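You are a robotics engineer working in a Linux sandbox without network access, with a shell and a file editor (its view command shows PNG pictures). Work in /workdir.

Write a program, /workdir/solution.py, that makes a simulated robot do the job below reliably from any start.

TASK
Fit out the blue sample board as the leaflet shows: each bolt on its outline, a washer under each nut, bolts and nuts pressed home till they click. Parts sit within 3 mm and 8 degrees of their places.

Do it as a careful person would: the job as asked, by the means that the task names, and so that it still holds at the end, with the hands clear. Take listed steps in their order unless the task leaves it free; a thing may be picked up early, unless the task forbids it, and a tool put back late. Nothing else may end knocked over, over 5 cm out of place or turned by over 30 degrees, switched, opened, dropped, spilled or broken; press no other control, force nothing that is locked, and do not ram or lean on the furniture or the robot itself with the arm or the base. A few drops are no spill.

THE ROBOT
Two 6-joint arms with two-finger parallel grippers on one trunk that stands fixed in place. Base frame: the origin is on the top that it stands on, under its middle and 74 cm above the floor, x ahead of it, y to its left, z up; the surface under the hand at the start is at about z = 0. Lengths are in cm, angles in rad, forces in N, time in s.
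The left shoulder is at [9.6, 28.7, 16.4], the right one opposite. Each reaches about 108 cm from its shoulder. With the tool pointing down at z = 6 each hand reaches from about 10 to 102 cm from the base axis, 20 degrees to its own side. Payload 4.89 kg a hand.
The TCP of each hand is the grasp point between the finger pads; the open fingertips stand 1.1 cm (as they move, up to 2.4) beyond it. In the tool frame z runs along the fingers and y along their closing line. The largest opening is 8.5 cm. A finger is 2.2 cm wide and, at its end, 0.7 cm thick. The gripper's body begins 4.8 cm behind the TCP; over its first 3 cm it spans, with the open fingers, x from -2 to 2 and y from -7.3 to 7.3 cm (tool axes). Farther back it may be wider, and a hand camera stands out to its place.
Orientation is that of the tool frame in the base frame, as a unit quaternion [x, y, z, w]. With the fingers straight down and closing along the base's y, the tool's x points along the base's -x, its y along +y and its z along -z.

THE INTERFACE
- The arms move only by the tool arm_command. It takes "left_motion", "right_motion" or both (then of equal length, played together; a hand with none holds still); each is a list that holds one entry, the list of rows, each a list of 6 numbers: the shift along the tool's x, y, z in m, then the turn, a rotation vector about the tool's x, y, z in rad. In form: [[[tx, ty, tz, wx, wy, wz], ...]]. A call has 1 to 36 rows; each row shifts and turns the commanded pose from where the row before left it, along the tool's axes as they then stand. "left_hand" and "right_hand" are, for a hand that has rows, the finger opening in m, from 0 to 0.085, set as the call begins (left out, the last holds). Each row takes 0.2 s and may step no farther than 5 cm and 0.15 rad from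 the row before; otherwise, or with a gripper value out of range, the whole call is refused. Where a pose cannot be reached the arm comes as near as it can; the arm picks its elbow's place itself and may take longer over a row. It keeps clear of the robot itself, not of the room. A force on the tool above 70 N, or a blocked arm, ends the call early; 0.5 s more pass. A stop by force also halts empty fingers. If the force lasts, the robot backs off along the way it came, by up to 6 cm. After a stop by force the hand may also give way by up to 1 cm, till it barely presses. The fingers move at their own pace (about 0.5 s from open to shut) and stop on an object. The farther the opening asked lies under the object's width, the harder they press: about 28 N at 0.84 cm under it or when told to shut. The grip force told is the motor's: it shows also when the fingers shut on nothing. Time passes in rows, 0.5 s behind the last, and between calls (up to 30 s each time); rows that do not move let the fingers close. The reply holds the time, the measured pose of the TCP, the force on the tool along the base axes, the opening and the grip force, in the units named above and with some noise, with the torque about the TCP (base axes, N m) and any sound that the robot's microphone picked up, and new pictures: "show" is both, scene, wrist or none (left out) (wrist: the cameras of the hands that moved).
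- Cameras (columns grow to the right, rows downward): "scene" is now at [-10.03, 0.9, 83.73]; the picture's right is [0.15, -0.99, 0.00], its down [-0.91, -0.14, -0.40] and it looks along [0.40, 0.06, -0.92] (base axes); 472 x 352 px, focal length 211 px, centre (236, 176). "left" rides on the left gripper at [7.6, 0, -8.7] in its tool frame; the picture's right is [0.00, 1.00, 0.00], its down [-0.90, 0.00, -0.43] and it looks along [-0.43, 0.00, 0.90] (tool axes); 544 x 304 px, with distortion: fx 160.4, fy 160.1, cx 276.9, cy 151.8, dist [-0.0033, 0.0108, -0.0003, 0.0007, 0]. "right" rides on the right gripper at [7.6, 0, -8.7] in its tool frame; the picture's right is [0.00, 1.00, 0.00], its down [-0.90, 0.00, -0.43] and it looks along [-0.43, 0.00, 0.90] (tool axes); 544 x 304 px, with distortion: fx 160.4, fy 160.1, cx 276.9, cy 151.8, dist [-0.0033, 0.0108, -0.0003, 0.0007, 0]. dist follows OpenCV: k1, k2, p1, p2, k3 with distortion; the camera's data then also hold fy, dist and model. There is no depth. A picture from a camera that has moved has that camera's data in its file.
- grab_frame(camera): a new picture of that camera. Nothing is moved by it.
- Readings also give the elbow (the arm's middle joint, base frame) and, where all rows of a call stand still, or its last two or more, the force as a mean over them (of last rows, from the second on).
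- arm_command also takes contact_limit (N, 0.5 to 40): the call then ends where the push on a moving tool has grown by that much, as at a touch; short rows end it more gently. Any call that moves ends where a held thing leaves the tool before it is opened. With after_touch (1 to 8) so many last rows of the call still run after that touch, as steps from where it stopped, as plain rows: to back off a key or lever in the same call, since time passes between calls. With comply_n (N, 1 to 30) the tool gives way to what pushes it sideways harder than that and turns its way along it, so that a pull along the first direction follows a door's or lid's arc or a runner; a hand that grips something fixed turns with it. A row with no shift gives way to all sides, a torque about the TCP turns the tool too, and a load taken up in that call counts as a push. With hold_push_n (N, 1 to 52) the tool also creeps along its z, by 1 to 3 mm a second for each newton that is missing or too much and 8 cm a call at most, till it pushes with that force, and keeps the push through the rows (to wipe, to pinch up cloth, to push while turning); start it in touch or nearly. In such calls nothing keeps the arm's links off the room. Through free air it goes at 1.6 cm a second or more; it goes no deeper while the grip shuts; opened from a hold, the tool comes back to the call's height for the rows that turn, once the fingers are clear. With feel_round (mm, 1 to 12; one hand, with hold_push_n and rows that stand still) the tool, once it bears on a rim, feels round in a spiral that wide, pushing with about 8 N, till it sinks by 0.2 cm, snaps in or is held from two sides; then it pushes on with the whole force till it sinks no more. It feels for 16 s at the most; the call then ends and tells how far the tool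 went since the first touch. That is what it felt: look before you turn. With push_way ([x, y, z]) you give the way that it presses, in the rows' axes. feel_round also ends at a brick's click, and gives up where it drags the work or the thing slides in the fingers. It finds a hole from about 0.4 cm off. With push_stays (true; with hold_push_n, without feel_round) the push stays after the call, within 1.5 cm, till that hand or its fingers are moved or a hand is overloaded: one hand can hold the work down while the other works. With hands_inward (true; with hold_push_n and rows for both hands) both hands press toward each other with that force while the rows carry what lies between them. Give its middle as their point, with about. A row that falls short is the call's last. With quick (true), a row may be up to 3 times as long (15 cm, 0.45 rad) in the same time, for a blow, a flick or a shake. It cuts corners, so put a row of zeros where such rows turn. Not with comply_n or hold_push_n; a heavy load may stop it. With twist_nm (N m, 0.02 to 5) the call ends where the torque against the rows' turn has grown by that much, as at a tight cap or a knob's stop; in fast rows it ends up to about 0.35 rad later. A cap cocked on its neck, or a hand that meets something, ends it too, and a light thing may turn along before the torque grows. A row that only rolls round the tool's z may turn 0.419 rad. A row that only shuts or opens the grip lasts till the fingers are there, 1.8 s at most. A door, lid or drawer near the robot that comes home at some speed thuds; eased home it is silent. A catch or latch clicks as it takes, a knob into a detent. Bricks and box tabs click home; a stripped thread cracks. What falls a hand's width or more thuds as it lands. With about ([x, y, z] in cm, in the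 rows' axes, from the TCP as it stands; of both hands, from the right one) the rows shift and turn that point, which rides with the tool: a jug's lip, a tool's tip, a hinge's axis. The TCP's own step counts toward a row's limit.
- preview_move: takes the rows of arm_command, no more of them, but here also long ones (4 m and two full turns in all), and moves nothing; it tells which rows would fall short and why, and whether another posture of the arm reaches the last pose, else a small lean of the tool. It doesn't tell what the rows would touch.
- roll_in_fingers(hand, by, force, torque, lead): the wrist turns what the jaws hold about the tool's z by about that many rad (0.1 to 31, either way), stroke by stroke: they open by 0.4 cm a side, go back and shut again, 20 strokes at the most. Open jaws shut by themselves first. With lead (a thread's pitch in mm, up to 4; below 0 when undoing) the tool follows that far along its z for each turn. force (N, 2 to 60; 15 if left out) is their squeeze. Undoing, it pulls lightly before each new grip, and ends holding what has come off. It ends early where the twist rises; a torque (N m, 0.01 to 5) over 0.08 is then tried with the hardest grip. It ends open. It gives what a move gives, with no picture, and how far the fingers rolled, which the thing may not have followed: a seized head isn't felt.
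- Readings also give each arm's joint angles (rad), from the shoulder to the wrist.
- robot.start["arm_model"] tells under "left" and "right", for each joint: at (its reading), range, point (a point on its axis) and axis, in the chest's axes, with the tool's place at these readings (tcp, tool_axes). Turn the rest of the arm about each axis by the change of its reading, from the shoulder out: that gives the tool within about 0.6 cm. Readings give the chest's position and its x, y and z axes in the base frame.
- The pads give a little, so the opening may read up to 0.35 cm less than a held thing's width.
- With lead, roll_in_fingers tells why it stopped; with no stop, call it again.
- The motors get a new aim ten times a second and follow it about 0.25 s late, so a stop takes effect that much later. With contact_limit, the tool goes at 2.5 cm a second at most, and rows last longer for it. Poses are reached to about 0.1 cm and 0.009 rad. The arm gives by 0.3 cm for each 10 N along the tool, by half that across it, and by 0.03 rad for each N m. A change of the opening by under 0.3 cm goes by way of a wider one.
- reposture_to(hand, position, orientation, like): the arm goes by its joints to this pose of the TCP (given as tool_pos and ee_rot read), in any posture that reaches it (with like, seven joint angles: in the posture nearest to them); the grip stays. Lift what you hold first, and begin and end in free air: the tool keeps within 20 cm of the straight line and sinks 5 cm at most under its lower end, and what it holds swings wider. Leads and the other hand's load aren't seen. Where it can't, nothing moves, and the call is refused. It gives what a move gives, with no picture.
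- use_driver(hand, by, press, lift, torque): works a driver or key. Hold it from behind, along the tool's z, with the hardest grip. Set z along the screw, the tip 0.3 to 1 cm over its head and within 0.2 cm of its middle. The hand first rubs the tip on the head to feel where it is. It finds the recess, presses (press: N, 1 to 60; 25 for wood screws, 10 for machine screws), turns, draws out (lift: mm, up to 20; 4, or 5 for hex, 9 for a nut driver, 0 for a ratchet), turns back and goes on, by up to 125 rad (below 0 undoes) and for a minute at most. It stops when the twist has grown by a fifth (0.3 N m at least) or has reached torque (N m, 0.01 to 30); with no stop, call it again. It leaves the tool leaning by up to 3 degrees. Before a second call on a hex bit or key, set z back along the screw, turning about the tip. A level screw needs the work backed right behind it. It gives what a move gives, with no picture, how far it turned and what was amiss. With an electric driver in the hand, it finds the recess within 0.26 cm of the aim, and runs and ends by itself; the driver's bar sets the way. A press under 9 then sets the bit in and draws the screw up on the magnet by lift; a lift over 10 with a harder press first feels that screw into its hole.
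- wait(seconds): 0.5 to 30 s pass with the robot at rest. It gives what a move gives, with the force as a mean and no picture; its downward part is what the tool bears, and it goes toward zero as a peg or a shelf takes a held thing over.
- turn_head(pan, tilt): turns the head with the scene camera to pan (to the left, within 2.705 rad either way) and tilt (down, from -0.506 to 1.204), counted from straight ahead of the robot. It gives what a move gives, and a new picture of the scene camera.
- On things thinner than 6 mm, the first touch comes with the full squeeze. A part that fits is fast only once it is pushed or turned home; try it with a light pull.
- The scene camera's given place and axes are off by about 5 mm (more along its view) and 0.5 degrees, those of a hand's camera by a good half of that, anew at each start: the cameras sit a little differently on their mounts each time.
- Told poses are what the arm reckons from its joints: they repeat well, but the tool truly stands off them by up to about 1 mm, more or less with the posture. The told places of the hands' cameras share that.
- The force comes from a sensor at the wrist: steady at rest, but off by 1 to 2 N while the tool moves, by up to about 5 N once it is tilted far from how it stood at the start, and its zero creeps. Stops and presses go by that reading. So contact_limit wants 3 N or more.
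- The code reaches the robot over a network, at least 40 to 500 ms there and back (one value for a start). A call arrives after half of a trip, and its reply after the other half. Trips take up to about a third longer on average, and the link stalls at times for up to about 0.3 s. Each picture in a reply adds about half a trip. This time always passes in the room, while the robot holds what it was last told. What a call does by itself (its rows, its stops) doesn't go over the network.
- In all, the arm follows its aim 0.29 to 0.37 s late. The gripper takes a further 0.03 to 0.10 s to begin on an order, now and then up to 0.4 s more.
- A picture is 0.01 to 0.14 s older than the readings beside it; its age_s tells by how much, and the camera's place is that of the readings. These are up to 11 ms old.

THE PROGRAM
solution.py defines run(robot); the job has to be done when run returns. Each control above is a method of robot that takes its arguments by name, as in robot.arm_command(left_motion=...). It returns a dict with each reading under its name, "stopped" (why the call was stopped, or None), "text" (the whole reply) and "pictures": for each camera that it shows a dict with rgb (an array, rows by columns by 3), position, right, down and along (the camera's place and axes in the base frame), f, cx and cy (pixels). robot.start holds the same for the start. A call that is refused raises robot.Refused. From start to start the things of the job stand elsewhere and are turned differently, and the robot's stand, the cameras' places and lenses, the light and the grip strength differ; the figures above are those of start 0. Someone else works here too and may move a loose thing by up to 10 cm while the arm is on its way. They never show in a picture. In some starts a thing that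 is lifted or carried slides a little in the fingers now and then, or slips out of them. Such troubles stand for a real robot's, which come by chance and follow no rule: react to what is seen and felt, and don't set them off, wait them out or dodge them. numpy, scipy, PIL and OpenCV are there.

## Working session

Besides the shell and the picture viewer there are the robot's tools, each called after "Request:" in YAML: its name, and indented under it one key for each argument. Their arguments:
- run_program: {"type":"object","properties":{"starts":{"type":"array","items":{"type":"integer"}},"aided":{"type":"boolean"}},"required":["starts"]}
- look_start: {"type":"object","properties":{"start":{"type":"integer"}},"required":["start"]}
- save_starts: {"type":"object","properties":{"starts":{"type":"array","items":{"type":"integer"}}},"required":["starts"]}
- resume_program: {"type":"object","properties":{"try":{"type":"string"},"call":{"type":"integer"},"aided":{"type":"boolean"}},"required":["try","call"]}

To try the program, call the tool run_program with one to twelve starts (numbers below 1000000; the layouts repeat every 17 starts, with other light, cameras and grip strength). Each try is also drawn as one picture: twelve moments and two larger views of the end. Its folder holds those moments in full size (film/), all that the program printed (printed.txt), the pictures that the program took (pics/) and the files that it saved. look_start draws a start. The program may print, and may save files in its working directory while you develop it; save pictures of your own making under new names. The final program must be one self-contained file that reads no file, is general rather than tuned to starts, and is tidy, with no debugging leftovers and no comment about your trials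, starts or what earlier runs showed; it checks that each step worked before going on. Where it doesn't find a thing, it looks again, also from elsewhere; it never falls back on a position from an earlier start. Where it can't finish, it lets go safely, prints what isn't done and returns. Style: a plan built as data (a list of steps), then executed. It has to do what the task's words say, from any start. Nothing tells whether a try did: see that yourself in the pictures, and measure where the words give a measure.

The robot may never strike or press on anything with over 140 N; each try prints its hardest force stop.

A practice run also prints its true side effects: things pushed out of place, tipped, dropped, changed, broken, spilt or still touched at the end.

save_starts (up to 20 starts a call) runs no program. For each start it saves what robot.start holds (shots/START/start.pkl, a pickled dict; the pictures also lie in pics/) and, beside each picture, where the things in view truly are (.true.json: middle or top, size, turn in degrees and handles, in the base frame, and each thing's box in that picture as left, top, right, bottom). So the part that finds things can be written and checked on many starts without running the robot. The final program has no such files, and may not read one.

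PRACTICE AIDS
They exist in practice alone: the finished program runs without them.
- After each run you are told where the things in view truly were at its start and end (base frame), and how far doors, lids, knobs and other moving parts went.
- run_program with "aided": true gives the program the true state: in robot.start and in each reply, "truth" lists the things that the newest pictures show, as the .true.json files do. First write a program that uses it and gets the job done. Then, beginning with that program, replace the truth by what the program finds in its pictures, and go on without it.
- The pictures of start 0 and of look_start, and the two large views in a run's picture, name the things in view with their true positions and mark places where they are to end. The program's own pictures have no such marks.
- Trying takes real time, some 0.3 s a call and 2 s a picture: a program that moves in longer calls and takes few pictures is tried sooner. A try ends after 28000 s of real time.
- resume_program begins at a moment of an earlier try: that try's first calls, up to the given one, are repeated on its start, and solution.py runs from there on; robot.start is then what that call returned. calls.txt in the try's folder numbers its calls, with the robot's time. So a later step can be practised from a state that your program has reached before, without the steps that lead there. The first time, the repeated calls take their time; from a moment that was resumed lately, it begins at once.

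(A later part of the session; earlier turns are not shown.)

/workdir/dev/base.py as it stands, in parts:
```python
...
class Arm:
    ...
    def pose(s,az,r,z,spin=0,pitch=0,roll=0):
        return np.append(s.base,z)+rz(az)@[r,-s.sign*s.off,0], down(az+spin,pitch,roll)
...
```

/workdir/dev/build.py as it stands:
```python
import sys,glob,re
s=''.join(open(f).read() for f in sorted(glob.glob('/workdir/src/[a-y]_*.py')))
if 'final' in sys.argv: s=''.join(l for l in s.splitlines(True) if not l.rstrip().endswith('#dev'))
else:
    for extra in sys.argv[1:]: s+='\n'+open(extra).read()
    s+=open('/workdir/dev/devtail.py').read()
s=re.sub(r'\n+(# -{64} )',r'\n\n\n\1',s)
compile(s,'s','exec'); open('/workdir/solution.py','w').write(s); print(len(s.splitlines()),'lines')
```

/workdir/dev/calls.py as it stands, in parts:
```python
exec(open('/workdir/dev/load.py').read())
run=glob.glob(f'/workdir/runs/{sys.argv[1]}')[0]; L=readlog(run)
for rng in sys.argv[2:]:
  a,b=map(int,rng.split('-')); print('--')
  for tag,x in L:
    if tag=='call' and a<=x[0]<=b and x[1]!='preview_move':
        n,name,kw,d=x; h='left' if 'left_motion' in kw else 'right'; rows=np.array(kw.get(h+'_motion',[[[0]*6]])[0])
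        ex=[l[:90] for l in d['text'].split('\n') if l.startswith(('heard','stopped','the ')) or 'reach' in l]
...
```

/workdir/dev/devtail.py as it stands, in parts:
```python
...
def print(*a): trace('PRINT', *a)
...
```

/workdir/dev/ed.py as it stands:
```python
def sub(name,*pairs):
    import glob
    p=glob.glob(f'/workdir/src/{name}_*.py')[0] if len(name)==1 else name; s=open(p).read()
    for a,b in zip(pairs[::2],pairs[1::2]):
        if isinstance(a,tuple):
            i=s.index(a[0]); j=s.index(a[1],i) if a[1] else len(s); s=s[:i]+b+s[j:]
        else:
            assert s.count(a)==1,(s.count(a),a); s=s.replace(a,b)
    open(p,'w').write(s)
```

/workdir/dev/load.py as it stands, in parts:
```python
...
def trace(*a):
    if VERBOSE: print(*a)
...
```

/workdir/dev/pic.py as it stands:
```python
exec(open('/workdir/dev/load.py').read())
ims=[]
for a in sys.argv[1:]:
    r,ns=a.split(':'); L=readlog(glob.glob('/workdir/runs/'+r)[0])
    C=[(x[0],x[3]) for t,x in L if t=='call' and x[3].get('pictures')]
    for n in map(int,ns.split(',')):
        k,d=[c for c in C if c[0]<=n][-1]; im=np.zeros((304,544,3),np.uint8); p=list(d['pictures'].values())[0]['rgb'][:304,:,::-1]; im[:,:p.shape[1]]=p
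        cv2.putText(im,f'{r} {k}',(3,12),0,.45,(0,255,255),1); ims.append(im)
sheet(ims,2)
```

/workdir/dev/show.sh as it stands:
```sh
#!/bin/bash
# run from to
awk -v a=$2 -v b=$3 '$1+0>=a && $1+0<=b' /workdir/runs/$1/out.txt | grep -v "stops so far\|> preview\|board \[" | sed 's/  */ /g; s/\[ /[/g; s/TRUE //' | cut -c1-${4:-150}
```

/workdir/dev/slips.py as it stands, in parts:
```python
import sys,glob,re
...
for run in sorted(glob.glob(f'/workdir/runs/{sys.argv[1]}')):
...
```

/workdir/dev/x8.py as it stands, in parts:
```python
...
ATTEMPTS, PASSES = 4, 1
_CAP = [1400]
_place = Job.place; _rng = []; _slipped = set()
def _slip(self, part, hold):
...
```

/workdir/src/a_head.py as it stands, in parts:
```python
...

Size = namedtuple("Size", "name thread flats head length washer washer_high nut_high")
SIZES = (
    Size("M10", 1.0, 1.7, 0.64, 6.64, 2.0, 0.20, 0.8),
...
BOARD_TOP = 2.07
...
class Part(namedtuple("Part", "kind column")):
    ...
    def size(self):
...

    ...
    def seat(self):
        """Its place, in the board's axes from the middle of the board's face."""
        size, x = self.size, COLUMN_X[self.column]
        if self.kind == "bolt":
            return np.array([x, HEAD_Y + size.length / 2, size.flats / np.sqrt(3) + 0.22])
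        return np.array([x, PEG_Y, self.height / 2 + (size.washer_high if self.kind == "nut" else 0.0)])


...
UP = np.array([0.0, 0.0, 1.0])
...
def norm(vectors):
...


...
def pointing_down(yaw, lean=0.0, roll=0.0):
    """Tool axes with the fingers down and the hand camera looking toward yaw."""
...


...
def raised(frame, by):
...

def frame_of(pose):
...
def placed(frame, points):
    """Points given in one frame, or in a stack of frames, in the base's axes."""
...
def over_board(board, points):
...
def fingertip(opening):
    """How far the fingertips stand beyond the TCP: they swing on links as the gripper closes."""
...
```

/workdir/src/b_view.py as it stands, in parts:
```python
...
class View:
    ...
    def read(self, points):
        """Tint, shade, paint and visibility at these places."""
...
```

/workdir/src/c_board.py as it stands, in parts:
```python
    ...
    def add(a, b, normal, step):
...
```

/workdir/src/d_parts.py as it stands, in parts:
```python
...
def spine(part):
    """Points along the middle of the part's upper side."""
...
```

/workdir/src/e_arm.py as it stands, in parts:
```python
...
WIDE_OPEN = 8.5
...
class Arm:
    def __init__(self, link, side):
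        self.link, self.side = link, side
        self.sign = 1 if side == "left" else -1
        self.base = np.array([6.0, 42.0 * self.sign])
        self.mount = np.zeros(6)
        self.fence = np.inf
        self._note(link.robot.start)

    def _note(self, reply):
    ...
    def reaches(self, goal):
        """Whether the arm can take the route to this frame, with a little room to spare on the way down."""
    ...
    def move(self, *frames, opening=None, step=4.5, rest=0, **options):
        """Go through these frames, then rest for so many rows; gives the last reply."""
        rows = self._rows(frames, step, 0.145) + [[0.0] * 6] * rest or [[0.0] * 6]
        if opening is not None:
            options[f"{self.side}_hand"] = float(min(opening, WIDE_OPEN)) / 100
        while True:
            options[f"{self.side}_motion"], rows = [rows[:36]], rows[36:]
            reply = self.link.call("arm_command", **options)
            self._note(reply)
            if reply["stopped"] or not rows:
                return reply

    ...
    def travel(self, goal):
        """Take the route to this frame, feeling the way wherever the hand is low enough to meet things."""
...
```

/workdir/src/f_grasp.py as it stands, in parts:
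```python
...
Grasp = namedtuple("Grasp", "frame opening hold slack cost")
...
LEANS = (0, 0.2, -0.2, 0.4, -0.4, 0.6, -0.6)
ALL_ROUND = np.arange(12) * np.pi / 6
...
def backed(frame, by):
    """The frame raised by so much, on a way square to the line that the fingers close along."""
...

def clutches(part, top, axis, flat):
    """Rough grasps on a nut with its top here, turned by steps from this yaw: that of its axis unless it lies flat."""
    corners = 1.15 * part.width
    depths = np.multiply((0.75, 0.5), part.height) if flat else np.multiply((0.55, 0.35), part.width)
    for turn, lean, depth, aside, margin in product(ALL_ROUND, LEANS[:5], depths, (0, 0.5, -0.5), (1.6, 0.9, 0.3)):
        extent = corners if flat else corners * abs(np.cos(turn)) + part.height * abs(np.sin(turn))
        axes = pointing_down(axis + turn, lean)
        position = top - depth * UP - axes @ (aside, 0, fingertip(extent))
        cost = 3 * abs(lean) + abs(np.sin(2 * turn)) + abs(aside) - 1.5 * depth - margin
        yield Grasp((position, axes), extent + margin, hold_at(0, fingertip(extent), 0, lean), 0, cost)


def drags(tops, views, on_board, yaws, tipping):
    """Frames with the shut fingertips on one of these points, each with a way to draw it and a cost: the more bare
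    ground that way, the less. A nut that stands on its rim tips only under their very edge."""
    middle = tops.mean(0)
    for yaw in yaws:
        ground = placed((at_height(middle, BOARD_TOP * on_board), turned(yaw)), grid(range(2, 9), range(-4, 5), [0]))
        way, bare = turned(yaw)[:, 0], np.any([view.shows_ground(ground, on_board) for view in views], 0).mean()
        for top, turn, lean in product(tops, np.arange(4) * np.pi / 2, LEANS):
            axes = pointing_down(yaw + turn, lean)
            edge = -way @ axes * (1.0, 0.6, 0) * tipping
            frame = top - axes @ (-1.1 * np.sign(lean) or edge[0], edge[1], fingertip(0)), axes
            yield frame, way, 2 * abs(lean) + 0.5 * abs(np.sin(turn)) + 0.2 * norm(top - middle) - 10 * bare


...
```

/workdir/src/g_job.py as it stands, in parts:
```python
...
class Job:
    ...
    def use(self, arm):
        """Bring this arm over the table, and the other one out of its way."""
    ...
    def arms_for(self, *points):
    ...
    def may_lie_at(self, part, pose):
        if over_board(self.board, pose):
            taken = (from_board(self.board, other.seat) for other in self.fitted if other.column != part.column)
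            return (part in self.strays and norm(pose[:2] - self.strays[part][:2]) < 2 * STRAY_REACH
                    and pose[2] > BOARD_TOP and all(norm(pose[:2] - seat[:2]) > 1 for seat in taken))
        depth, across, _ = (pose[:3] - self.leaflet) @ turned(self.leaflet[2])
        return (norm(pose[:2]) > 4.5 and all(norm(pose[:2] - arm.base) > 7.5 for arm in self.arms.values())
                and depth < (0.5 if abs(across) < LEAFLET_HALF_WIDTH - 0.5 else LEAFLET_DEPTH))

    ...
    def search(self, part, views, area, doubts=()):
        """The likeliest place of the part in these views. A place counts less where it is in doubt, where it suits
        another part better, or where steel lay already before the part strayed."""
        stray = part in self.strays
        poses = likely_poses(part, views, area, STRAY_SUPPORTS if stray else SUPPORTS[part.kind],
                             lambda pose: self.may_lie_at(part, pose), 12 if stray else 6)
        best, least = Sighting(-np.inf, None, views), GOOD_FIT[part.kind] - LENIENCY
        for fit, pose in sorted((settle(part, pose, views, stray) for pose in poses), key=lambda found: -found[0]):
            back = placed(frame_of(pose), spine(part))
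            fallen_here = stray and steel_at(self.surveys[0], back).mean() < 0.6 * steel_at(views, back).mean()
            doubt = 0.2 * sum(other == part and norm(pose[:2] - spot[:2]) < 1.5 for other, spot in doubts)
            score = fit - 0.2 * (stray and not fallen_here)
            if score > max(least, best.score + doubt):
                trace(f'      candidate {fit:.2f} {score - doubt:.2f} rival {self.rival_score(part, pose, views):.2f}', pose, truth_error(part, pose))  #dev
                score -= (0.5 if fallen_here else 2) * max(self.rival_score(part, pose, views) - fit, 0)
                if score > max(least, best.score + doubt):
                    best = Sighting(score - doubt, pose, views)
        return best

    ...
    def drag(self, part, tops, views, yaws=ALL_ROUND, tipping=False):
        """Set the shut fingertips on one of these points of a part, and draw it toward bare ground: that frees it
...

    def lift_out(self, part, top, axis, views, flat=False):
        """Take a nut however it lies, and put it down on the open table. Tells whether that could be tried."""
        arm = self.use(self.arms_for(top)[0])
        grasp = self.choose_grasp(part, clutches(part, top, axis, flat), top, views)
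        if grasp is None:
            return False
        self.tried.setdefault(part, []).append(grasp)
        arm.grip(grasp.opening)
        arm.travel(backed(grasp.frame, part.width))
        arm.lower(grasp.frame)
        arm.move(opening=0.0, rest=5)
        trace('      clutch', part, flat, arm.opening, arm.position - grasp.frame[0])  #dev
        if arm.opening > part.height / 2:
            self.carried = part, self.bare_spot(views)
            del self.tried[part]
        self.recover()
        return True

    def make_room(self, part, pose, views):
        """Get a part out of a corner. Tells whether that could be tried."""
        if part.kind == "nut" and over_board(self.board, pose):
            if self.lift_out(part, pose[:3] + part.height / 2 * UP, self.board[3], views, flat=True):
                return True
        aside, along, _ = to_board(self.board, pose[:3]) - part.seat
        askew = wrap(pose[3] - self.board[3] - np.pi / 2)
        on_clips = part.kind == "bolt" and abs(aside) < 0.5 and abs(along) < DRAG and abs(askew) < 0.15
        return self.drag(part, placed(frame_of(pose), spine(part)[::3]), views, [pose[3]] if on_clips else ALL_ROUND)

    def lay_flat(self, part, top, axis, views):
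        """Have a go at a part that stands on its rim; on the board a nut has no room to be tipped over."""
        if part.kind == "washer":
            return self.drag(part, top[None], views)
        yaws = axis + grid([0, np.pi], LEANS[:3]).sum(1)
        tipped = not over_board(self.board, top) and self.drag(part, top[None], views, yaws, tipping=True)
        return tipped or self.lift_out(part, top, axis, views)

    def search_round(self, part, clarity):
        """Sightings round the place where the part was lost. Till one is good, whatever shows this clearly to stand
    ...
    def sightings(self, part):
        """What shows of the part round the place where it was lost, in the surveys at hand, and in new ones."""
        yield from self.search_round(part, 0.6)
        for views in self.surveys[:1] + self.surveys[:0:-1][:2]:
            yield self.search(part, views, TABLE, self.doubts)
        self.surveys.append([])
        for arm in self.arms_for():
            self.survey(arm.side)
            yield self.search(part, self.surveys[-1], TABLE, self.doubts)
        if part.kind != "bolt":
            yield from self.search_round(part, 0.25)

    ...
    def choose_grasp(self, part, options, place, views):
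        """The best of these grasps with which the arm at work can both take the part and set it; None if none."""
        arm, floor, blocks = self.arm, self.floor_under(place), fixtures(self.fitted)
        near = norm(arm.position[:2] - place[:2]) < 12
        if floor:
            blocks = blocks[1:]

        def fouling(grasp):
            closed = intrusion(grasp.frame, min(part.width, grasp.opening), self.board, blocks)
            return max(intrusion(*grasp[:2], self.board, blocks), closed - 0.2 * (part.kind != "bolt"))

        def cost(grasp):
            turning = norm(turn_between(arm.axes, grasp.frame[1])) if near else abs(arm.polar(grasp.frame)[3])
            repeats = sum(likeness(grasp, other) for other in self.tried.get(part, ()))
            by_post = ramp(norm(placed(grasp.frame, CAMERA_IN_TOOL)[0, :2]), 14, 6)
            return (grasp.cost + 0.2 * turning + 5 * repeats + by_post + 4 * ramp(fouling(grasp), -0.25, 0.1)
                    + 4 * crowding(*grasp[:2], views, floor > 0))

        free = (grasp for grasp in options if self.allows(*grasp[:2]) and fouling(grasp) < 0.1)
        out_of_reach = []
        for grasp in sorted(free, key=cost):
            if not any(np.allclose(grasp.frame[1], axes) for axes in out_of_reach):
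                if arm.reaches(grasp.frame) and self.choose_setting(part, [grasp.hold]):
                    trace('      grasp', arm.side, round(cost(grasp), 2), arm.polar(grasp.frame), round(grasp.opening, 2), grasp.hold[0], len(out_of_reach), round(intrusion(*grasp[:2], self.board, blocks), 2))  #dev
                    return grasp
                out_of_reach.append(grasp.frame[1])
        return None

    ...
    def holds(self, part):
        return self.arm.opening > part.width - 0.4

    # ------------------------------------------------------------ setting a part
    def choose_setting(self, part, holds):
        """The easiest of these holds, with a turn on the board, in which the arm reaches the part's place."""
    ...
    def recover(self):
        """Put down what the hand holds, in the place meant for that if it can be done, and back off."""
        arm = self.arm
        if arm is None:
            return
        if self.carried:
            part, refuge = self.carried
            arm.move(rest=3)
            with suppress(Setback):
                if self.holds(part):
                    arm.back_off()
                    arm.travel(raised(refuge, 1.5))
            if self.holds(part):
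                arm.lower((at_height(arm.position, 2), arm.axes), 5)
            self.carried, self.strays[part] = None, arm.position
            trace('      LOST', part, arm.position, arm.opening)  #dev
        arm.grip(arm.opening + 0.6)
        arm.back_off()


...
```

```bash
cd /workdir; python3 dev/slips.py '026*'; for r in 121 123 126 127 128 129; do echo == $r; grep -h -E "clutch|upright| drag " runs/026_start$r/out.txt | sed 's/  */ /g' | cut -c1-130; done
```

```text
026_start121 False
   M10 b way@267 REACH@343 GONE@399 REACH@448 FAIL
   M24 n way@860 ok
   M20 n way@974 ok
   M16 n way@1068 REACH@1228 ok
   M12 n UNDER@1354 FAIL
026_start123 False
   M24 n UNDER@499 ok
   M20 n way@568 GONE@646 WIDTH@719 ok
   M16 n over@885 ok
   M12 n way@963 ok
   M10 n over@1049 ok
026_start126 False
   M24 n way@515 ok
   M20 n way@596 GONE@783 GONE@886 REACH@989 FAIL
   M16 n way@1019 ok
   M12 n over@1141 ok
   M10 n way@1223 ok
026_start127 False
   M20 b STOP@124 ok
   M16 b way@233 REACH@359 REACH@379 REACH@437 FAIL
   M12 b way@468 DOWN@502 DOWN@536 DOWN@622 FAIL
   M24 n way@1066 the left arm fell short@1121 WIDTH@1167 ok
   M20 n way@1388 FAIL
026_start128 False
   M10 b over@284 ok
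   M24 n way@538 ok
   M20 n over@619 ok
   M16 n over@697 ok
   M10 n over@808 ok
026_start129 False
   M24 n way@521 GONE@641 ok
   M16 n way@892 ok
   M12 n way@970 ok
   M10 n over@1049 WIDTH@1087 ok
== 121
 294 drag M10 bolt [ 0.95 40.67 6.54 -2. 0. 0. ] [ 0.5 -0.87 -0. ] [-0.05 0.03 0.19] [-0.3 -1. 2.4]
 876 upright 0.67 [26.45 12.34 5.31] TRUE err [ 0.85 -0.16 1.31] yaw -10 tilt 41
 883 clutch M24 nut False 0.0 [-0.03 -0.01 1.1 ]
1084 upright 0.86 [20.57 -0.01 4.23] TRUE err [ 0.37 -0.11 0.93] yaw 16 tilt 90
1091 clutch M16 nut False 0.0 [ 0. -0.06 1.55]
1106 upright 0.83 [19.57 -0.21 4.23] TRUE err [ 0.27 -0.11 0.93] yaw 30 tilt 90
1113 clutch M16 nut False 0.0 [-0.01 -0.02 1.56]
1168 upright 0.85 [20.17 -0.01 4.23] TRUE err [ 0.07 -0.11 0.93] yaw 30 tilt 90
1175 clutch M16 nut False 1.89 [0.07 0.08 0.98]
1191 upright 0.84 [20.33 0.16 4.23] TRUE err [ 0.03 -0.04 0.93] yaw -13 tilt 90
1198 clutch M16 nut False 1.48 [0.12 0.07 1.37]
1243 upright 0.87 [18.45 0.63 4.23] TRUE err [-0.05 0.03 0.93] yaw 29 tilt 90
1250 clutch M16 nut False 3.0 [-0.03 0.01 0.05]
1273 upright 0.90 [38.4 3.8 2.16] TRUE err [-0. 0.1 0.96] yaw 2 tilt 90
1279 drag M16 nut [-0.61 49.32 4.54 -0.35 0. 0. ] [ 0.58 -0.82 -0. ] [0.03 0.05 0.26] [-0.3 0.1 2.8]
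== 123
 584 upright 0.56 [ 21.22 -18. 4.77] TRUE err [ 0.02 -0.3 1.17] yaw 1 tilt 90
 661 upright 0.56 [ 21.22 -18. 4.77] TRUE err [ 0.02 -0.3 1.17] yaw 1 tilt 90
 734 upright 0.56 [ 21.22 -18. 4.77] TRUE err [ 0.02 -0.3 1.17] yaw 1 tilt 90
 773 upright 0.56 [ 21.22 -18.2 4.77] TRUE err [ 0.02 -0.5 1.17] yaw 1 tilt 90
 780 clutch M20 nut False 2.76 [ 0.02 -0. 1.29]
 802 upright 0.87 [ 30. -34.08 2.7 ] TRUE err [-0. -0.08 1.2 ] yaw 4 tilt 90
 808 drag M20 nut [-1.1 79.63 5.08 0.11 0. 0. ] [ 0.55 -0.84 -0. ] [ 0.02 -0.06 0.34] [-0.1 0.5 2.3]
== 126
 612 upright 0.49 [33.52 -4.63 4.77] TRUE err [ 0.72 -1.13 -0.33] yaw -2 tilt 52
 662 clutch M20 nut True 2.93 [-0.02 0.02 0.79]
 685 upright 0.48 [18.19 -5.98 2.7 ] TRUE err [-14.51 -2.58 -2.4 ] yaw -2 tilt 52
 724 upright 0.47 [18.39 -5.98 2.7 ] TRUE err [-14.31 -2.58 -2.4 ] yaw -2 tilt 52
 729 drag M20 nut [-1.06 47.42 5.08 -2.14 0. 0. ] [-1. 0.06 -0. ] [ 0.03 -0. -0.62] [-0.5 -0.1 -0.1]
 744 upright 0.48 [18.3 -5.76 2.7 ] TRUE err [-14.4 -2.36 -2.4 ] yaw -2 tilt 52
 750 drag M20 nut [-1.06 46.82 5.08 -2.54 0. 0. ] [-0.9 0.44 -0. ] [-0.01 0.05 -0.52] [0. 0.3 0.3]
 798 upright 0.55 [19.3 -5.2 2.7] TRUE err [-13.4 -1.8 -2.4] yaw -2 tilt 52
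 837 upright 0.58 [19.3 -5.2 2.7] TRUE err [-13.4 -1.8 -2.4] yaw -2 tilt 52
 842 drag M20 nut [ 0.89 36. 5.08 2.74 0. 0. ] [-0.89 -0.47 -0. ] [-0.04 0.03 -0.59] [-0.1 -0.3 0.3]
 857 upright 0.49 [18.2 -6.03 2.7 ] TRUE err [-14.5 -2.63 -2.4 ] yaw -2 tilt 52
 862 drag M20 nut [ 0.91 35.2 5.08 2.27 0. 0. ] [-1. -0.03 -0. ] [-0.02 0.01 -0.61] [ 0.5 -0.3 -0.3]
 901 upright 0.46 [18.31 -5.95 2.7 ] TRUE err [-14.39 -2.55 -2.4 ] yaw -2 tilt 52
 940 upright 0.49 [18.31 -5.95 2.7 ] TRUE err [-14.39 -2.55 -2.4 ] yaw -2 tilt 52
 947 clutch M20 nut False 0.0 [ 0.04 -0.03 -0.03]
 962 upright 0.49 [18.31 -5.95 2.7 ] TRUE err [-14.39 -2.55 -2.4 ] yaw -2 tilt 52
 969 clutch M20 nut False 0.0 [0.05 0.02 0.04]
1056 clutch M16 nut True 2.4 [-0.04 0.01 -0.03]
== 127
 260 drag M16 bolt [ 0.72 51.19 6.36 0.85 0. 0. ] [ 0. 1. -0.] [0.04 0.02 0.17] [0.5 0. 2.6]
 286 drag M16 bolt [-0.68 51.04 5.97 -2.46 0. 0. ] [-1. 0. -0.] [ 0.07 -0.01 0.07] [-0.6 0.4 2.2]
 313 drag M16 bolt [ 0.74 51.23 6.14 0.3 0. 0. ] [ 0.5 0.87 -0. ] [0.03 0.07 0.24] [-1.2 -1.1 4.9]
 339 drag M16 bolt [-0.59 45.08 6.05 -2.55 0. 0. ] [-1. 0. -0.] [ 0.07 -0.02 0.32] [-1.6 -0.5 3.4]
 569 drag M12 bolt [-0.6 44.89 6.64 2.17 0. 0. ] [ 0. 1. -0.] [ 0.12 -0.06 0.36] [-0.5 0.6 2.7]
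1082 upright 0.80 [ 31.66 -16.05 3.24] TRUE err [-0.24 0.25 1.44] yaw -19 tilt 90
1088 drag M24 nut [-0.96 62.7 5.62 -1.09 0. 0. ] [-0.46 -0.89 -0. ] [ 0.02 -0. 0.27] [-0.4 0.5 2.4]
1182 upright 0.63 [ 30.5 -18.34 3.24] TRUE err [-0.5 -0.54 1.54] yaw 6 tilt 150
1188 drag M24 nut [-0.99 62.95 5.62 -2.65 0. 0. ] [-0.88 0.48 -0. ] [-0.02 -0.05 -0.52] [-0.3 0.2 2.7]
1203 upright 0.60 [ 30.02 -17.87 3.24] TRUE err [-0.98 -0.07 1.54] yaw 5 tilt 150
1242 upright 0.62 [ 30.42 -18.67 3.24] TRUE err [-0.58 -0.87 1.54] yaw 5 tilt 150
1248 drag M24 nut [ 0.38 30.67 5.62 2.31 0. 0. ] [-0.9 0.44 -0. ] [-0.01 -0.02 -0.4 ] [-0.7 -0.1 4.2]
1263 upright 0.59 [ 30.67 -18.74 3.24] TRUE err [-0.43 -0.94 1.54] yaw 5 tilt 150
1270 drag M24 nut [ 0.37 30.52 5.62 2.62 0. 0. ] [-0.99 0.16 -0. ] [-0.02 -0.09 -0.25] [-1.3 -1.5 5. ]
== 128
== 129
 537 upright 0.53 [38.41 -6.78 5.31] TRUE err [0.51 0.02 1.41] yaw -1 tilt 90
 576 upright 0.60 [38.61 -6.78 5.31] TRUE err [0.71 0.02 1.41] yaw -1 tilt 90
 583 clutch M24 nut False 1.88 [-0.02 -0.02 0.03]
 599 upright 0.72 [38.79 -7. 5.31] TRUE err [0.39 0.2 1.41] yaw 22 tilt 90
 606 clutch M24 nut False 1.92 [ 0. -0.09 2. ]
 656 upright 0.80 [38.99 -6.89 5.31] TRUE err [0.19 0.31 1.41] yaw -12 tilt 90
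 663 clutch M24 nut False 1.88 [-0.05 -0.03 -0.04]
 679 upright 0.81 [39.14 -6.92 5.31] TRUE err [0.14 0.28 1.41] yaw -21 tilt 90
 686 clutch M24 nut False 1.92 [-0.04 0.02 0.01]
 741 upright 0.81 [39.28 -7.05 5.31] TRUE err [0.18 0.15 1.41] yaw -26 tilt 90
 748 clutch M24 nut False 4.45 [ 0.04 -0.02 0.01]
 771 upright 0.86 [ 26.42 -13.37 3.24] TRUE err [-0.08 0.13 1.44] yaw -24 tilt 90
 777 drag M24 nut [ 0.54 31.54 5.62 -2.35 0. 0. ] [-0.23 -0.97 -0. ] [ 0.01 -0.02 0.38] [-0.6 -1. 3. ]
1114 clutch M10 nut True 0.0 [-0.02 -0.03 0.61]
1150 clutch M10 nut True 1.73 [0.01 0.05 0.08]
```

```bash
cd /workdir && python3 - <<'E'
import glob,re,numpy as np
n=0;seen=set()
for run in sorted(glob.glob('runs/*')):
    try: t=open(run+'/out.txt').read()
    except: continue
    b=re.search(r'board \[(.*?)\]',t)
    if not b: continue
    b=np.array(b.group(1).split(),float)
    L=t.split('\n')
    for i,l in enumerate(L):
        if 'LOST' in l:
            prev=' '.join(L[max(0,i-3):i])
            if 'SLIP' in prev or 'clutch' in prev: continue
            if 'held thing left' in prev or 'left the fingers' in prev:
                m=re.search(r'LOST (M\d+ \w+) \[(.*?)\]',l); p=np.array(m.group(2).split(),float)
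                key=(run.split('start')[1],m.group(1))
                if key in seen: continue
                seen.add(key)
                d=p[:2]-b[:2]; c,s=np.cos(b[3]),np.sin(b[3]); u=np.array([c*d[0]+s*d[1],-s*d[0]+c*d[1]])
                print(run[5:],m.group(1),'z',p[2],'OVER' if abs(u[0])<16.5 and abs(u[1])<10 else '',u.round(0))
E
```

```text
Traceback (most recent call last):
  File "<stdin>", line 8, in <module>
ValueError: could not convert string to float: '33.5,'
```

```bash
cd /workdir && grep -n -i "force\|70 N" runs/026_start123/out.txt | cut -c1-250 | head; python3 dev/pic.py 026_start126:612,608 026_start127:359,355,622 026_start121:343,1084 026_start129:576
```

```text
245: 719          > arm_com ['stopped in row 1 (right hand): the force on the tool passed its limit at 70 N (the readings are from after the stop); the commanded pose is now the me']
```

View /workdir/v/a.png

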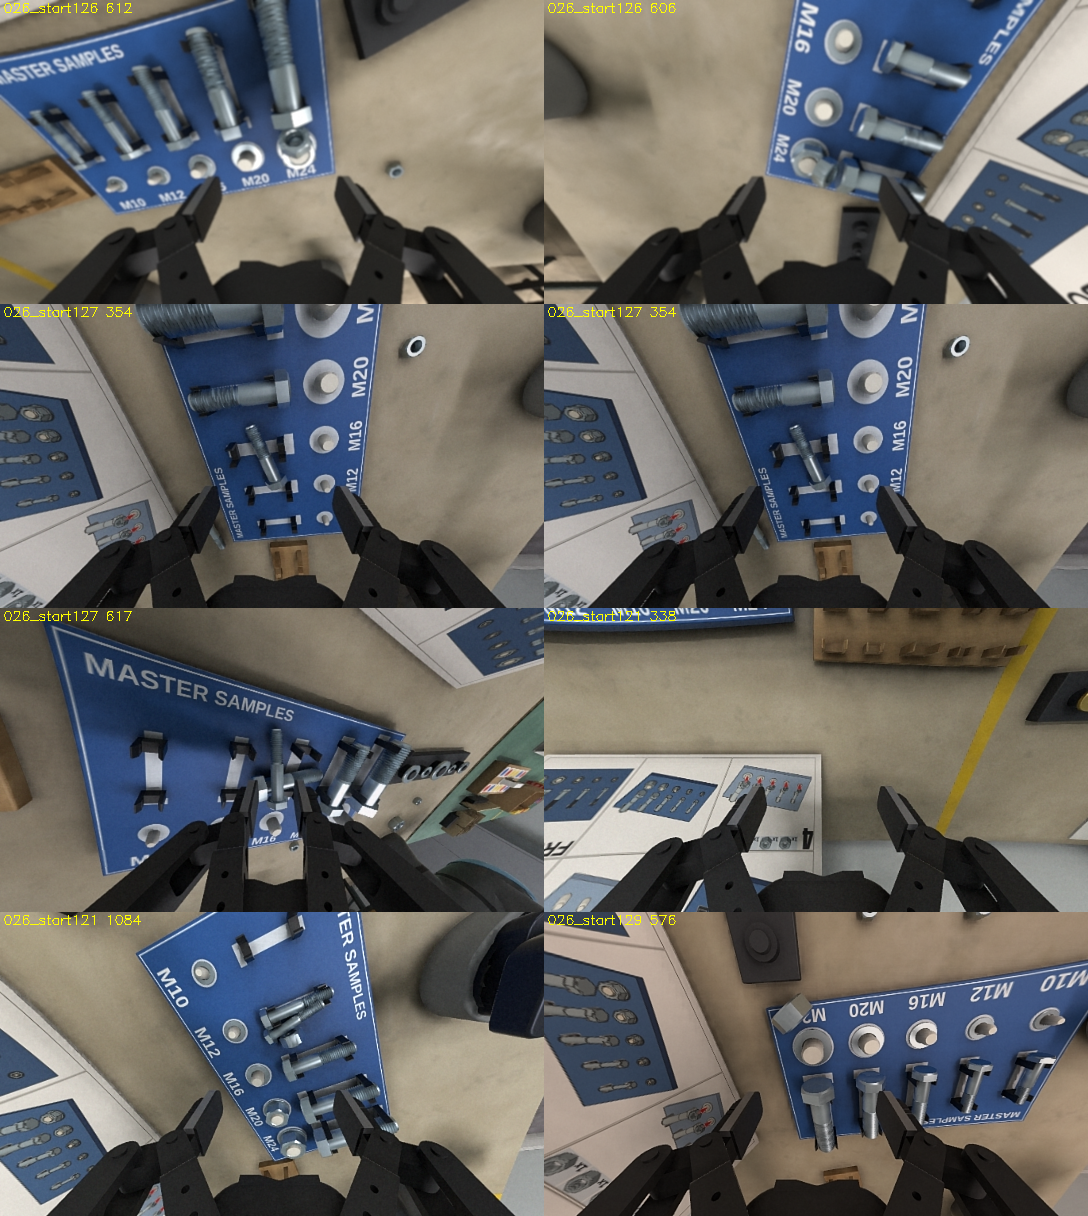

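```bash
cd /workdir && python3 - <<'E'
import glob,re,numpy as np
n=0;seen=set();starts=set()
for run in sorted(glob.glob('runs/*')):
    try: t=open(run+'/out.txt').read()
    except: continue
    b=re.search(r'leaflet .* board \[(.*?)\]',t)
    if not b: continue
    b=np.array(b.group(1).replace(',',' ').split(),float); starts.add(run.split('start')[1])
    L=t.split('\n')
    for i,l in enumerate(L):
        if 'LOST' in l:
            prev=' '.join(L[max(0,i-3):i])
            if 'SLIP' in prev or 'clutch' in prev: continue
            if 'held thing left' in prev or 'left the fingers' in prev:
                m=re.search(r'LOST (M\d+ \w+) \[(.*?)\]',l); p=np.array(m.group(2).split(),float)
                key=(run.split('start')[1],m.group(1))
                if key in seen: continue
                seen.add(key)
                d=p[:2]-b[:2]; c,s=np.cos(b[3]),np.sin(b[3]); u=np.array([c*d[0]+s*d[1],-s*d[0]+c*d[1]])
                print(run[5:].replace('_start','/'),m.group(1),'z',round(p[2]),'OVER' if abs(u[0])<16.5 and abs(u[1])<10 else '',end='; ')
print(len(seen),len(starts))
E
bash dev/show.sh 026_start123 700 722 200; python3 dev/calls.py 026_start123 714-721 | cut -c1-250
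```

```text
012/0 M20 nut z 11 ; 013/11 M16 bolt z 6 ; 013/2 M12 bolt z 8 ; 013/6 M12 bolt z 6 ; 014/37 M24 washer z 8 ; 014/43 M16 bolt z 9 ; 014/43 M12 nut z 9 OVER; 015/54 M24 bolt z 11 ; 015/60 M12 washer z 7 OVER; 018/25 M12 nut z 7 ; 020/72 M24 nut z 11 OVER; 020/75 M20 bolt z 8 ; 021/97 M16 nut z 11 ; 022/12 M24 nut z 7 ; 022/12 M10 nut z 7 OVER; 023/104 M12 nut z 12 ; 023/104 M10 nut z 12 ; 023/90 M24 bolt z 7 ; 023/96 M20 bolt z 12 ; 023/96 M24 nut z 9 ; 023/96 M20 nut z 7 ; 024/10 M10 bolt z 12 ; 024/11 M24 bolt z 7 ; 024/11 M16 nut z 10 ; 024/2 M16 bolt z 8 OVER; 024/5 M20 washer z 11 OVER; 024/6 M24 nut z 12 ; 024/6 M16 nut z 7 ; 024/6 M12 nut z 8 ; 025/120 M10 nut z 9 ; 026/127 M20 bolt z 6 ; 31 79
 703 grasp right -0.22 [0.79 29.33 4.49 -0.53 0. 0. ] 4.1 [0. 0. 1.84] 0 -0.78
 709 candidate 0.45 0.45 rival 0.41 [17.23 -11.21 2.34 -0.31 0. ] err [-5.78 4.95 -1.26] yaw -17 tilt 90
 709 candidate 0.51 0.31 rival 0.36 [17.99 -17.69 4.6 0.61 0. ] err [-2.62 1.86 1. ] yaw -24 tilt 90
 712 grasp right -0.56 [0.8 29.94 4.49 -0.07 0. 0. ] 4.1 [0. 0. 2.15] 0 -0.46
 715 exact 0.59 [17.27 -11.62 2.34 -0.27 0. ] err [-5.39 4.83 -1.26] yaw -14 tilt 90
 719 > arm_com ['stopped in row 1 (right hand): the force on the tool passed its limit at 70 N (the readings are from after the stop); the commanded pose is now the me']
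 719 grip 1.92 miss [-0.05 -0. 0.06] F [0.7 1.8 0.3] False
 719 PRINT fit the M20 nut: the fingers closed to 1.92 cm
--
714 r 2 [ 0.06 -0.04  3.99] {'conta': 8} p [17.28, -11.26, 7.52] F [0.5, 1.6, -0.2] T [-0.26, 0.08, -0.01] o 4.72 0.0 
715 r 1 [0. 0. 0.] {'show': 'wrist'} p [17.29, -11.26, 7.53] F [0.6, 1.5, -0.2] T [-0.25, 0.09, -0.01] o 4.72 0.1 
716 r 3 [0. 0. 0.] {'hand': 0.041} p [17.28, -11.26, 7.53] F [1.0, 1.4, -0.6] T [-0.23, 0.15, 0.0] o 4.12 0.1 
717 r 2 [ 0.25 -0.26  0.54] {'conta': 5} p [17.27, -11.58, 6.99] F [0.6, 1.5, -0.4] T [-0.24, 0.1, 0.0] o 4.12 0.1 
718 r 13 [ 0.03 -0.02  2.5 ] {'conta': 4.5} p [17.22, -11.62, 4.55] F [0.8, 1.8, -0.4] T [-0.28, 0.11, 0.0] o 4.12 0.1 
719 r 5 [0. 0. 0.] {'hand': 0.02} p [17.2, -11.62, 4.82] F [0.7, 1.8, 0.3] T [-0.22, 0.11, 0.0] o 1.92 0.1 ['stopped in row 1 (right hand): the force on the tool passed ']
720 r 3 [0. 0. 0.] {'hand': 0.0252} p [17.2, -11.63, 4.81] F [0.8, 1.3, -0.5] T [-0.22, 0.12, -0.01] o 2.52 0.1 
721 r 1 [ 0.02  0.01 -3.19] {'conta': 15} p [17.2, -11.62, 7.96] F [0.9, 1.5, -0.8] T [-0.23, 0.13, 0.0] o 2.52 0.1 
```

```bash
cd /workdir && cat src/d_parts.py | sed -n 1,80p
```

```text
# ---------------------------------------------------------------- finding the parts

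EDGE_PIXELS = {"bolt": 1.7, "washer": 1.0, "nut": 1.4}
SPREADS = {"bolt": (0.3, 0.3, 0.35, 0.06, 0.1), "washer": (0.25, 0.25, 0.15, 0, 0), "nut": (0.2, 0.2, 0, 0.3, 0)}
GOOD_FIT = {"bolt": 0.6, "washer": 0.68, "nut": 0.55}


@lru_cache(None)
def outline(part):
    """Points on the rim of the part's upper side, their outward normals, and their weights in each stretch of
    the rim. The lower side and upright faces are left out: they mirror whatever the part lies on."""
    size = part.size
    if part.kind == "bolt":
        shank, head, end = size.thread / 2, 0.53 * size.flats, size.length / 2
        rows = []
        for side in (-1, 1):
            rims = [(x, 0.9 * shank, 0.3, 0, side > 0) for x in np.linspace(size.head + 0.6 - end, end - 0.4, 7)]
            rims += [(0.03 - end, 0.9 * head, angle, -1, 2) for angle in (1.05, 1.25, 1.45)]
            rims += [(end - 0.08, 0.75 * shank, angle, 1, 3) for angle in (1.0, 1.4)]
            rims += [(size.head * k - end, head, 0.2, 0, 4) for k in (0.3, 0.7)]
            rims += [(size.head * k - end, head, angle, 2 * k - 1, 4) for k in (0, 1) for angle in (0.5, 0.7)]
            rows += [(x, side * radius * np.cos(angle), radius * np.sin(angle), axial, side * (axial == 0), 0, stretch)
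                     for x, radius, angle, axial, stretch in rims]
        points, normals, stretch = np.split(np.array(rows), [3, 6], 1)
    else:
        rim, hole = circle(30), circle(12)
        radius = np.full((len(rim), 1), part.width / 2)
        if part.kind == "nut":
            radius[:, 0] /= np.cos(np.arange(len(rim)) % 5 * np.pi / 15 - np.pi / 6)
        chamfered = rim * radius - 0.58 * (radius - part.width / 2) * UP
        points = np.vstack([chamfered, hole * 0.5 * size.thread]) + part.height / 2 * UP
        normals, stretch = np.vstack([rim, -hole]), np.minimum(np.arange(42) // 10, 3)[:, None]
    member = stretch == np.unique(stretch)
    return points, normals, member / member.sum(0)


def footprint(part, points):
    """How far these places, in the part's axes, lie outside its shadow."""
    size, x, y = part.size, points[..., 0], np.abs(points[..., 1])
    if part.kind != "bolt":
        return np.hypot(x, y) - part.width * (0.53 if part.kind == "nut" else 0.5)
    head = np.maximum(np.abs(x + (size.length - size.head) / 2) - size.head / 2, y - 0.53 * size.flats)
    return np.minimum(head, np.maximum(np.abs(x) - size.length / 2, y - size.thread / 2))


def steel(tint, shade, paint):
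    return ramp(tint, 0.04, 0.32) * ramp(tint, 0.9, 0.65) * ramp(shade, -1.2, -0.55) * (1 - paint)


def outline_score(part, frames, view):
    """From 0 to 1 for each stretch of the outline, how well the view shows steel inside it and none outside."""
    points, normals, stretches = outline(part)
    pixels = view.project(placed(frames, points))
    outward = view.project(placed(frames, points + 0.05 * normals)) - pixels
    outward *= EDGE_PIXELS[part.kind] / (norm(outward)[..., None] + 1e-9)
    inner, outer = (np.moveaxis(sample(view.layers, pixels + side * outward), -1, 0) for side in (-1, 1))
    seen = inner[3] + outer[3] > 1.98
    if part.kind != "bolt":
        alike = steel(*outer[:3]) * np.exp(np.minimum(outer[1] - inner[1], 0) / 0.5)
        return np.where(seen, steel(*inner[:3]) * (1 - alike), 0.3) @ stretches
    # The flanks of a bolt's head mirror the ground, so any edge counts there; its back has to be steel all along.
    edge = np.tanh(np.hypot(4 * (inner[0] - outer[0]), 1.5 * (inner[1] - outer[1])))
    score = np.where(stretches[:, 4] > 0, edge, steel(*inner[:3]) * (1 - steel(outer[0], 0, outer[2])))
    *colour, back_seen = view.read(placed(frames, spine(part)))
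    back = np.where(back_seen, ramp(steel(*colour), 0.1, 0.6), 0.85).mean(-1, keepdims=True)
    return np.concatenate([np.where(seen, score, 0.3) @ stretches, back ** 4], -1)


def spine(part):
    """Points along the middle of the part's upper side."""
    size = part.size
    if part.kind != "bolt":
        return circle(12) * (part.width + size.thread) / 4 + part.height / 2 * UP
    return grid(np.linspace(size.head + 0.3, size.length - 0.4, 12) - size.length / 2,
                [-0.15 * size.thread, 0.15 * size.thread], [0.4 * size.thread])


def sunk(part, poses):
    """How far these poses would put the part into the table."""
    if part.kind != "bolt":
```

```bash
cd /workdir && python3 - <<'E'
exec(open('dev/ed.py').read())
sub('f', ('def clutches(','def drags('), '''def lying_handles(part, pose):
    """Where the fingertips get some hold of a bolt or nut that lies thus: point, yaw, width there, and cost."""
    size, (centre, axes) = part.size, frame_of(pose)
    if part.kind == "nut":
        return [(centre - below * UP, yaw, size.corners, -1.5 * below)
                for below in (0.25 * part.height, 0) for yaw in np.arange(24) * np.pi / 12]
    spots = [(0, size.corners)] + [(along, size.thread) for along in np.arange(size.head + 1.3, size.length, 0.7)]
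    return [(centre + (along - size.length / 2) * axes[:, 0] - 0.4 * UP, pose[3] + turn, width,
             0.4 * abs(along - 0.42 * size.length)) for along, width in spots for turn in (0, np.pi)]


def standing_handles(part, top, axis):
    """The same for a nut that stands or leans with its top here and its axis toward this yaw."""
    widths = part.size.corners * np.abs(np.cos(ALL_ROUND)) + part.height * np.abs(np.sin(ALL_ROUND))
    return [(top - below * UP, axis + turn, width, abs(np.sin(2 * turn)) - 1.5 * below)
            for below in (0.55 * part.width, 0.35 * part.width) for turn, width in zip(ALL_ROUND, widths)]


def clutches(handles):
    """Rough grasps on these handles: good for getting a part out of a corner, but not for setting it."""
    for (point, yaw, width, cost), lean, aside, margin in product(handles, LEANS[:5], (0, 0.5, -0.5), (1.6, 0.9, 0.3)):
        axes = pointing_down(yaw, lean)
        frame = point - axes @ (aside, 0, fingertip(width)), axes
        yield Grasp(frame, width + margin, None, 0, cost + 3 * abs(lean) + abs(aside) - margin)


''')
sub('a','''Size = namedtuple("Size", "name thread flats head length washer washer_high nut_high")
''','''class Size(namedtuple("Size", "name thread flats head length washer washer_high nut_high")):
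    @property
    def corners(self):
        return self.flats * 2 / np.sqrt(3)


''','size.flats / np.sqrt(3) + 0.22','size.corners / 2 + 0.22',
'''the kit

class''','''the kit


class''')
sub('e','''        self.fence = np.inf
''','''        self.fence = np.inf
        self.asked_opening = WIDE_OPEN
''','''            options[f"{self.side}_hand"] = float(min(opening, WIDE_OPEN)) / 100
''','''            self.asked_opening = float(min(opening, WIDE_OPEN))
            options[f"{self.side}_hand"] = self.asked_opening / 100
''')
sub('g','''    def lift_out(self, part, top, axis, views, flat=False):
        """Take a nut however it lies, and put it down on the open table. Tells whether that could be tried."""
        arm = self.use(self.arms_for(top)[0])
        grasp = self.choose_grasp(part, clutches(part, top, axis, flat), top, views)
''','''    def lift_out(self, part, place, handles, views):
        """Take a part however it lies, and put it down on the open table. Tells whether that could be tried."""
        arm = self.use(self.arms_for(place)[0])
        grasp = self.choose_grasp(part, clutches(handles), place, views)
''',
'arm.travel(backed(grasp.frame, part.width))','arm.travel(raised(grasp.frame, part.size.flats))',
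"trace('      clutch', part, flat, arm.opening","trace('      clutch', part, round(grasp.opening, 1), arm.opening",
('''        if part.kind == "nut" and over_board(self.board, pose):
            if self.lift_out''','''        aside, along'''),'',
'''        return self.drag(part, placed(frame_of(pose), spine(part)[::3]), views, [pose[3]] if on_clips else ALL_ROUND)
''','''        if part.kind != "washer" and over_board(self.board, pose) and len(self.tried.get(part, ())) < 4:
            if self.lift_out(part, pose, lying_handles(part, pose), views):
                return True
        return self.drag(part, placed(frame_of(pose), spine(part)[::3]), views)
''',
('''        aside, along, _ = to_board''','''        if part.kind != "washer" and over_board'''),'',
'self.lift_out(part, top, axis, views)','self.lift_out(part, top, standing_handles(part, top, axis), views)',
'''if arm.reaches(grasp.frame) and self.choose_setting(part, [grasp.hold]):''','''if arm.reaches(grasp.frame) and (grasp.hold is None or self.choose_setting(part, [grasp.hold])):''',
'''        return self.arm.opening > part.width - 0.4
''','''        return self.arm.opening > min(part.width - 0.4, self.arm.asked_opening + 0.6)
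''',
'''        if arm.opening > part.height / 2:
''','''        if self.holds(part):
''',
'self.search_round(part, 0.6)','self.search_round(part, 0.45)',
'''            if score > max(least, best.score + doubt):
                trace(''','''            if score > max(least, best.score + doubt) and (not stray or self.may_lie_at(part, pose)):
                trace(''',
'''> BOARD_TOP and all(norm(pose[:2] - seat[:2]) > 1 for''','''> BOARD_TOP - 0.3 and all(norm(pose[:2] - seat[:2]) > 1.2 for''',
)
E
python3 dev/build.py final && python3 dev/lint.py; cat dev/load.py
```

```text
1649 lines
unused def run
undefined set()
import glob,pickle,sys,time,re
def trace(*a):
    if VERBOSE: print(*a)
VERBOSE=True
for f in sorted(glob.glob('/workdir/src/[a-y]_*.py')): exec(compile(open(f).read(),f,'exec'))
np.set_printoptions(suppress=True,linewidth=200,precision=3,legacy='1.25')
NAMES=['ten','twelve','sixteen','twenty','twenty-four']
def mkview(d,h=None,mount=np.zeros(6),board=None):
    if h is None: h=[k for k in d['pictures'] if k!='scene'][0]
    if h=='scene': return View(d['pictures'][h])
    return View(d['pictures'][h],(np.array(d[h+'_tool_pos']),Rotation.from_quat(d[h+'_ee_rot']).as_matrix()),d[h+'_opening'],mount,board)
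def tname(p): return f'size {NAMES[p.column]} {p.kind}'
def keep(*a): pass
def readlog(run):
    f=open(run+'/log.pkl','rb'); out=[]
    while True:
        try: out.append(pickle.load(f))
        except Exception: return out
def events(run):
    """yield (tag,args,pics,truth,mounts,n): pics = list of (reply, side) so far"""
    pics=[]; T={}; M={'left':np.zeros(6),'right':np.zeros(6)}; n=0
    for tag,x in readlog(run):
        if tag=='call':
            n,d=x[0],x[3]
            for t in d.get('truth') or []: T[t['name']]=t
            for h in d.get('pictures',{}):
                if h!='scene': d['n']=n; pics.append((d,h))
        elif tag=='mount': M[x[0]]=x[1]
        else: yield tag,x,[(d,h,M[h]) for d,h in pics],dict(T),n
def tile(v,pts,size=200,pad=8,tint=False,text=''):
    px=v.project(pts); c=(px.max(0)+px.min(0))/2; r=np.ptp(px,axis=0).max()*.5+pad; k=size/2/r
    A=np.array([[-k,0,size/2+k*c[0]],[0,-k,size/2+k*c[1]]])
    im=cv2.warpAffine(v.rgb,A,(size,size),flags=cv2.INTER_CUBIC).clip(0,255).astype(np.uint8)[...,::-1].copy()
    if tint: im=cv2.applyColorMap(np.clip((cv2.warpAffine(v.layers,A,(size,size))[...,0]+.1)/.7*255,0,255).astype(np.uint8),cv2.COLORMAP_JET)
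    for q in -(px-c)*k+size/2: cv2.circle(im,tuple(q.round().astype(int)),1,(0,0,0) if tint else (0,0,255),-1)
    cv2.putText(im,text,(3,12),0,.45,(0,255,255),1)
    return im
def sheet(ims,cols):
    while len(ims)%cols: ims.append(ims[0]*0)
    cv2.imwrite('/workdir/v/a.png',np.vstack([np.hstack(ims[i:i+cols]) for i in range(0,len(ims),cols)]))
def truth_error(*a): return ''
```

```bash
cd /workdir && sed -e 's/^_P = .*/_P = {"bolt": 0.9, "washer": 0.0, "nut": 0.0}\nPLAN = [s for s in PLAN if s.stage not in ("washer", "nut", "check")]/' -e 's/_CAP = \[1400\]/_CAP = [1100]/' dev/x8.py > dev/x9.py && python3 dev/build.py dev/x9.py
```

```text
1744 lines
```

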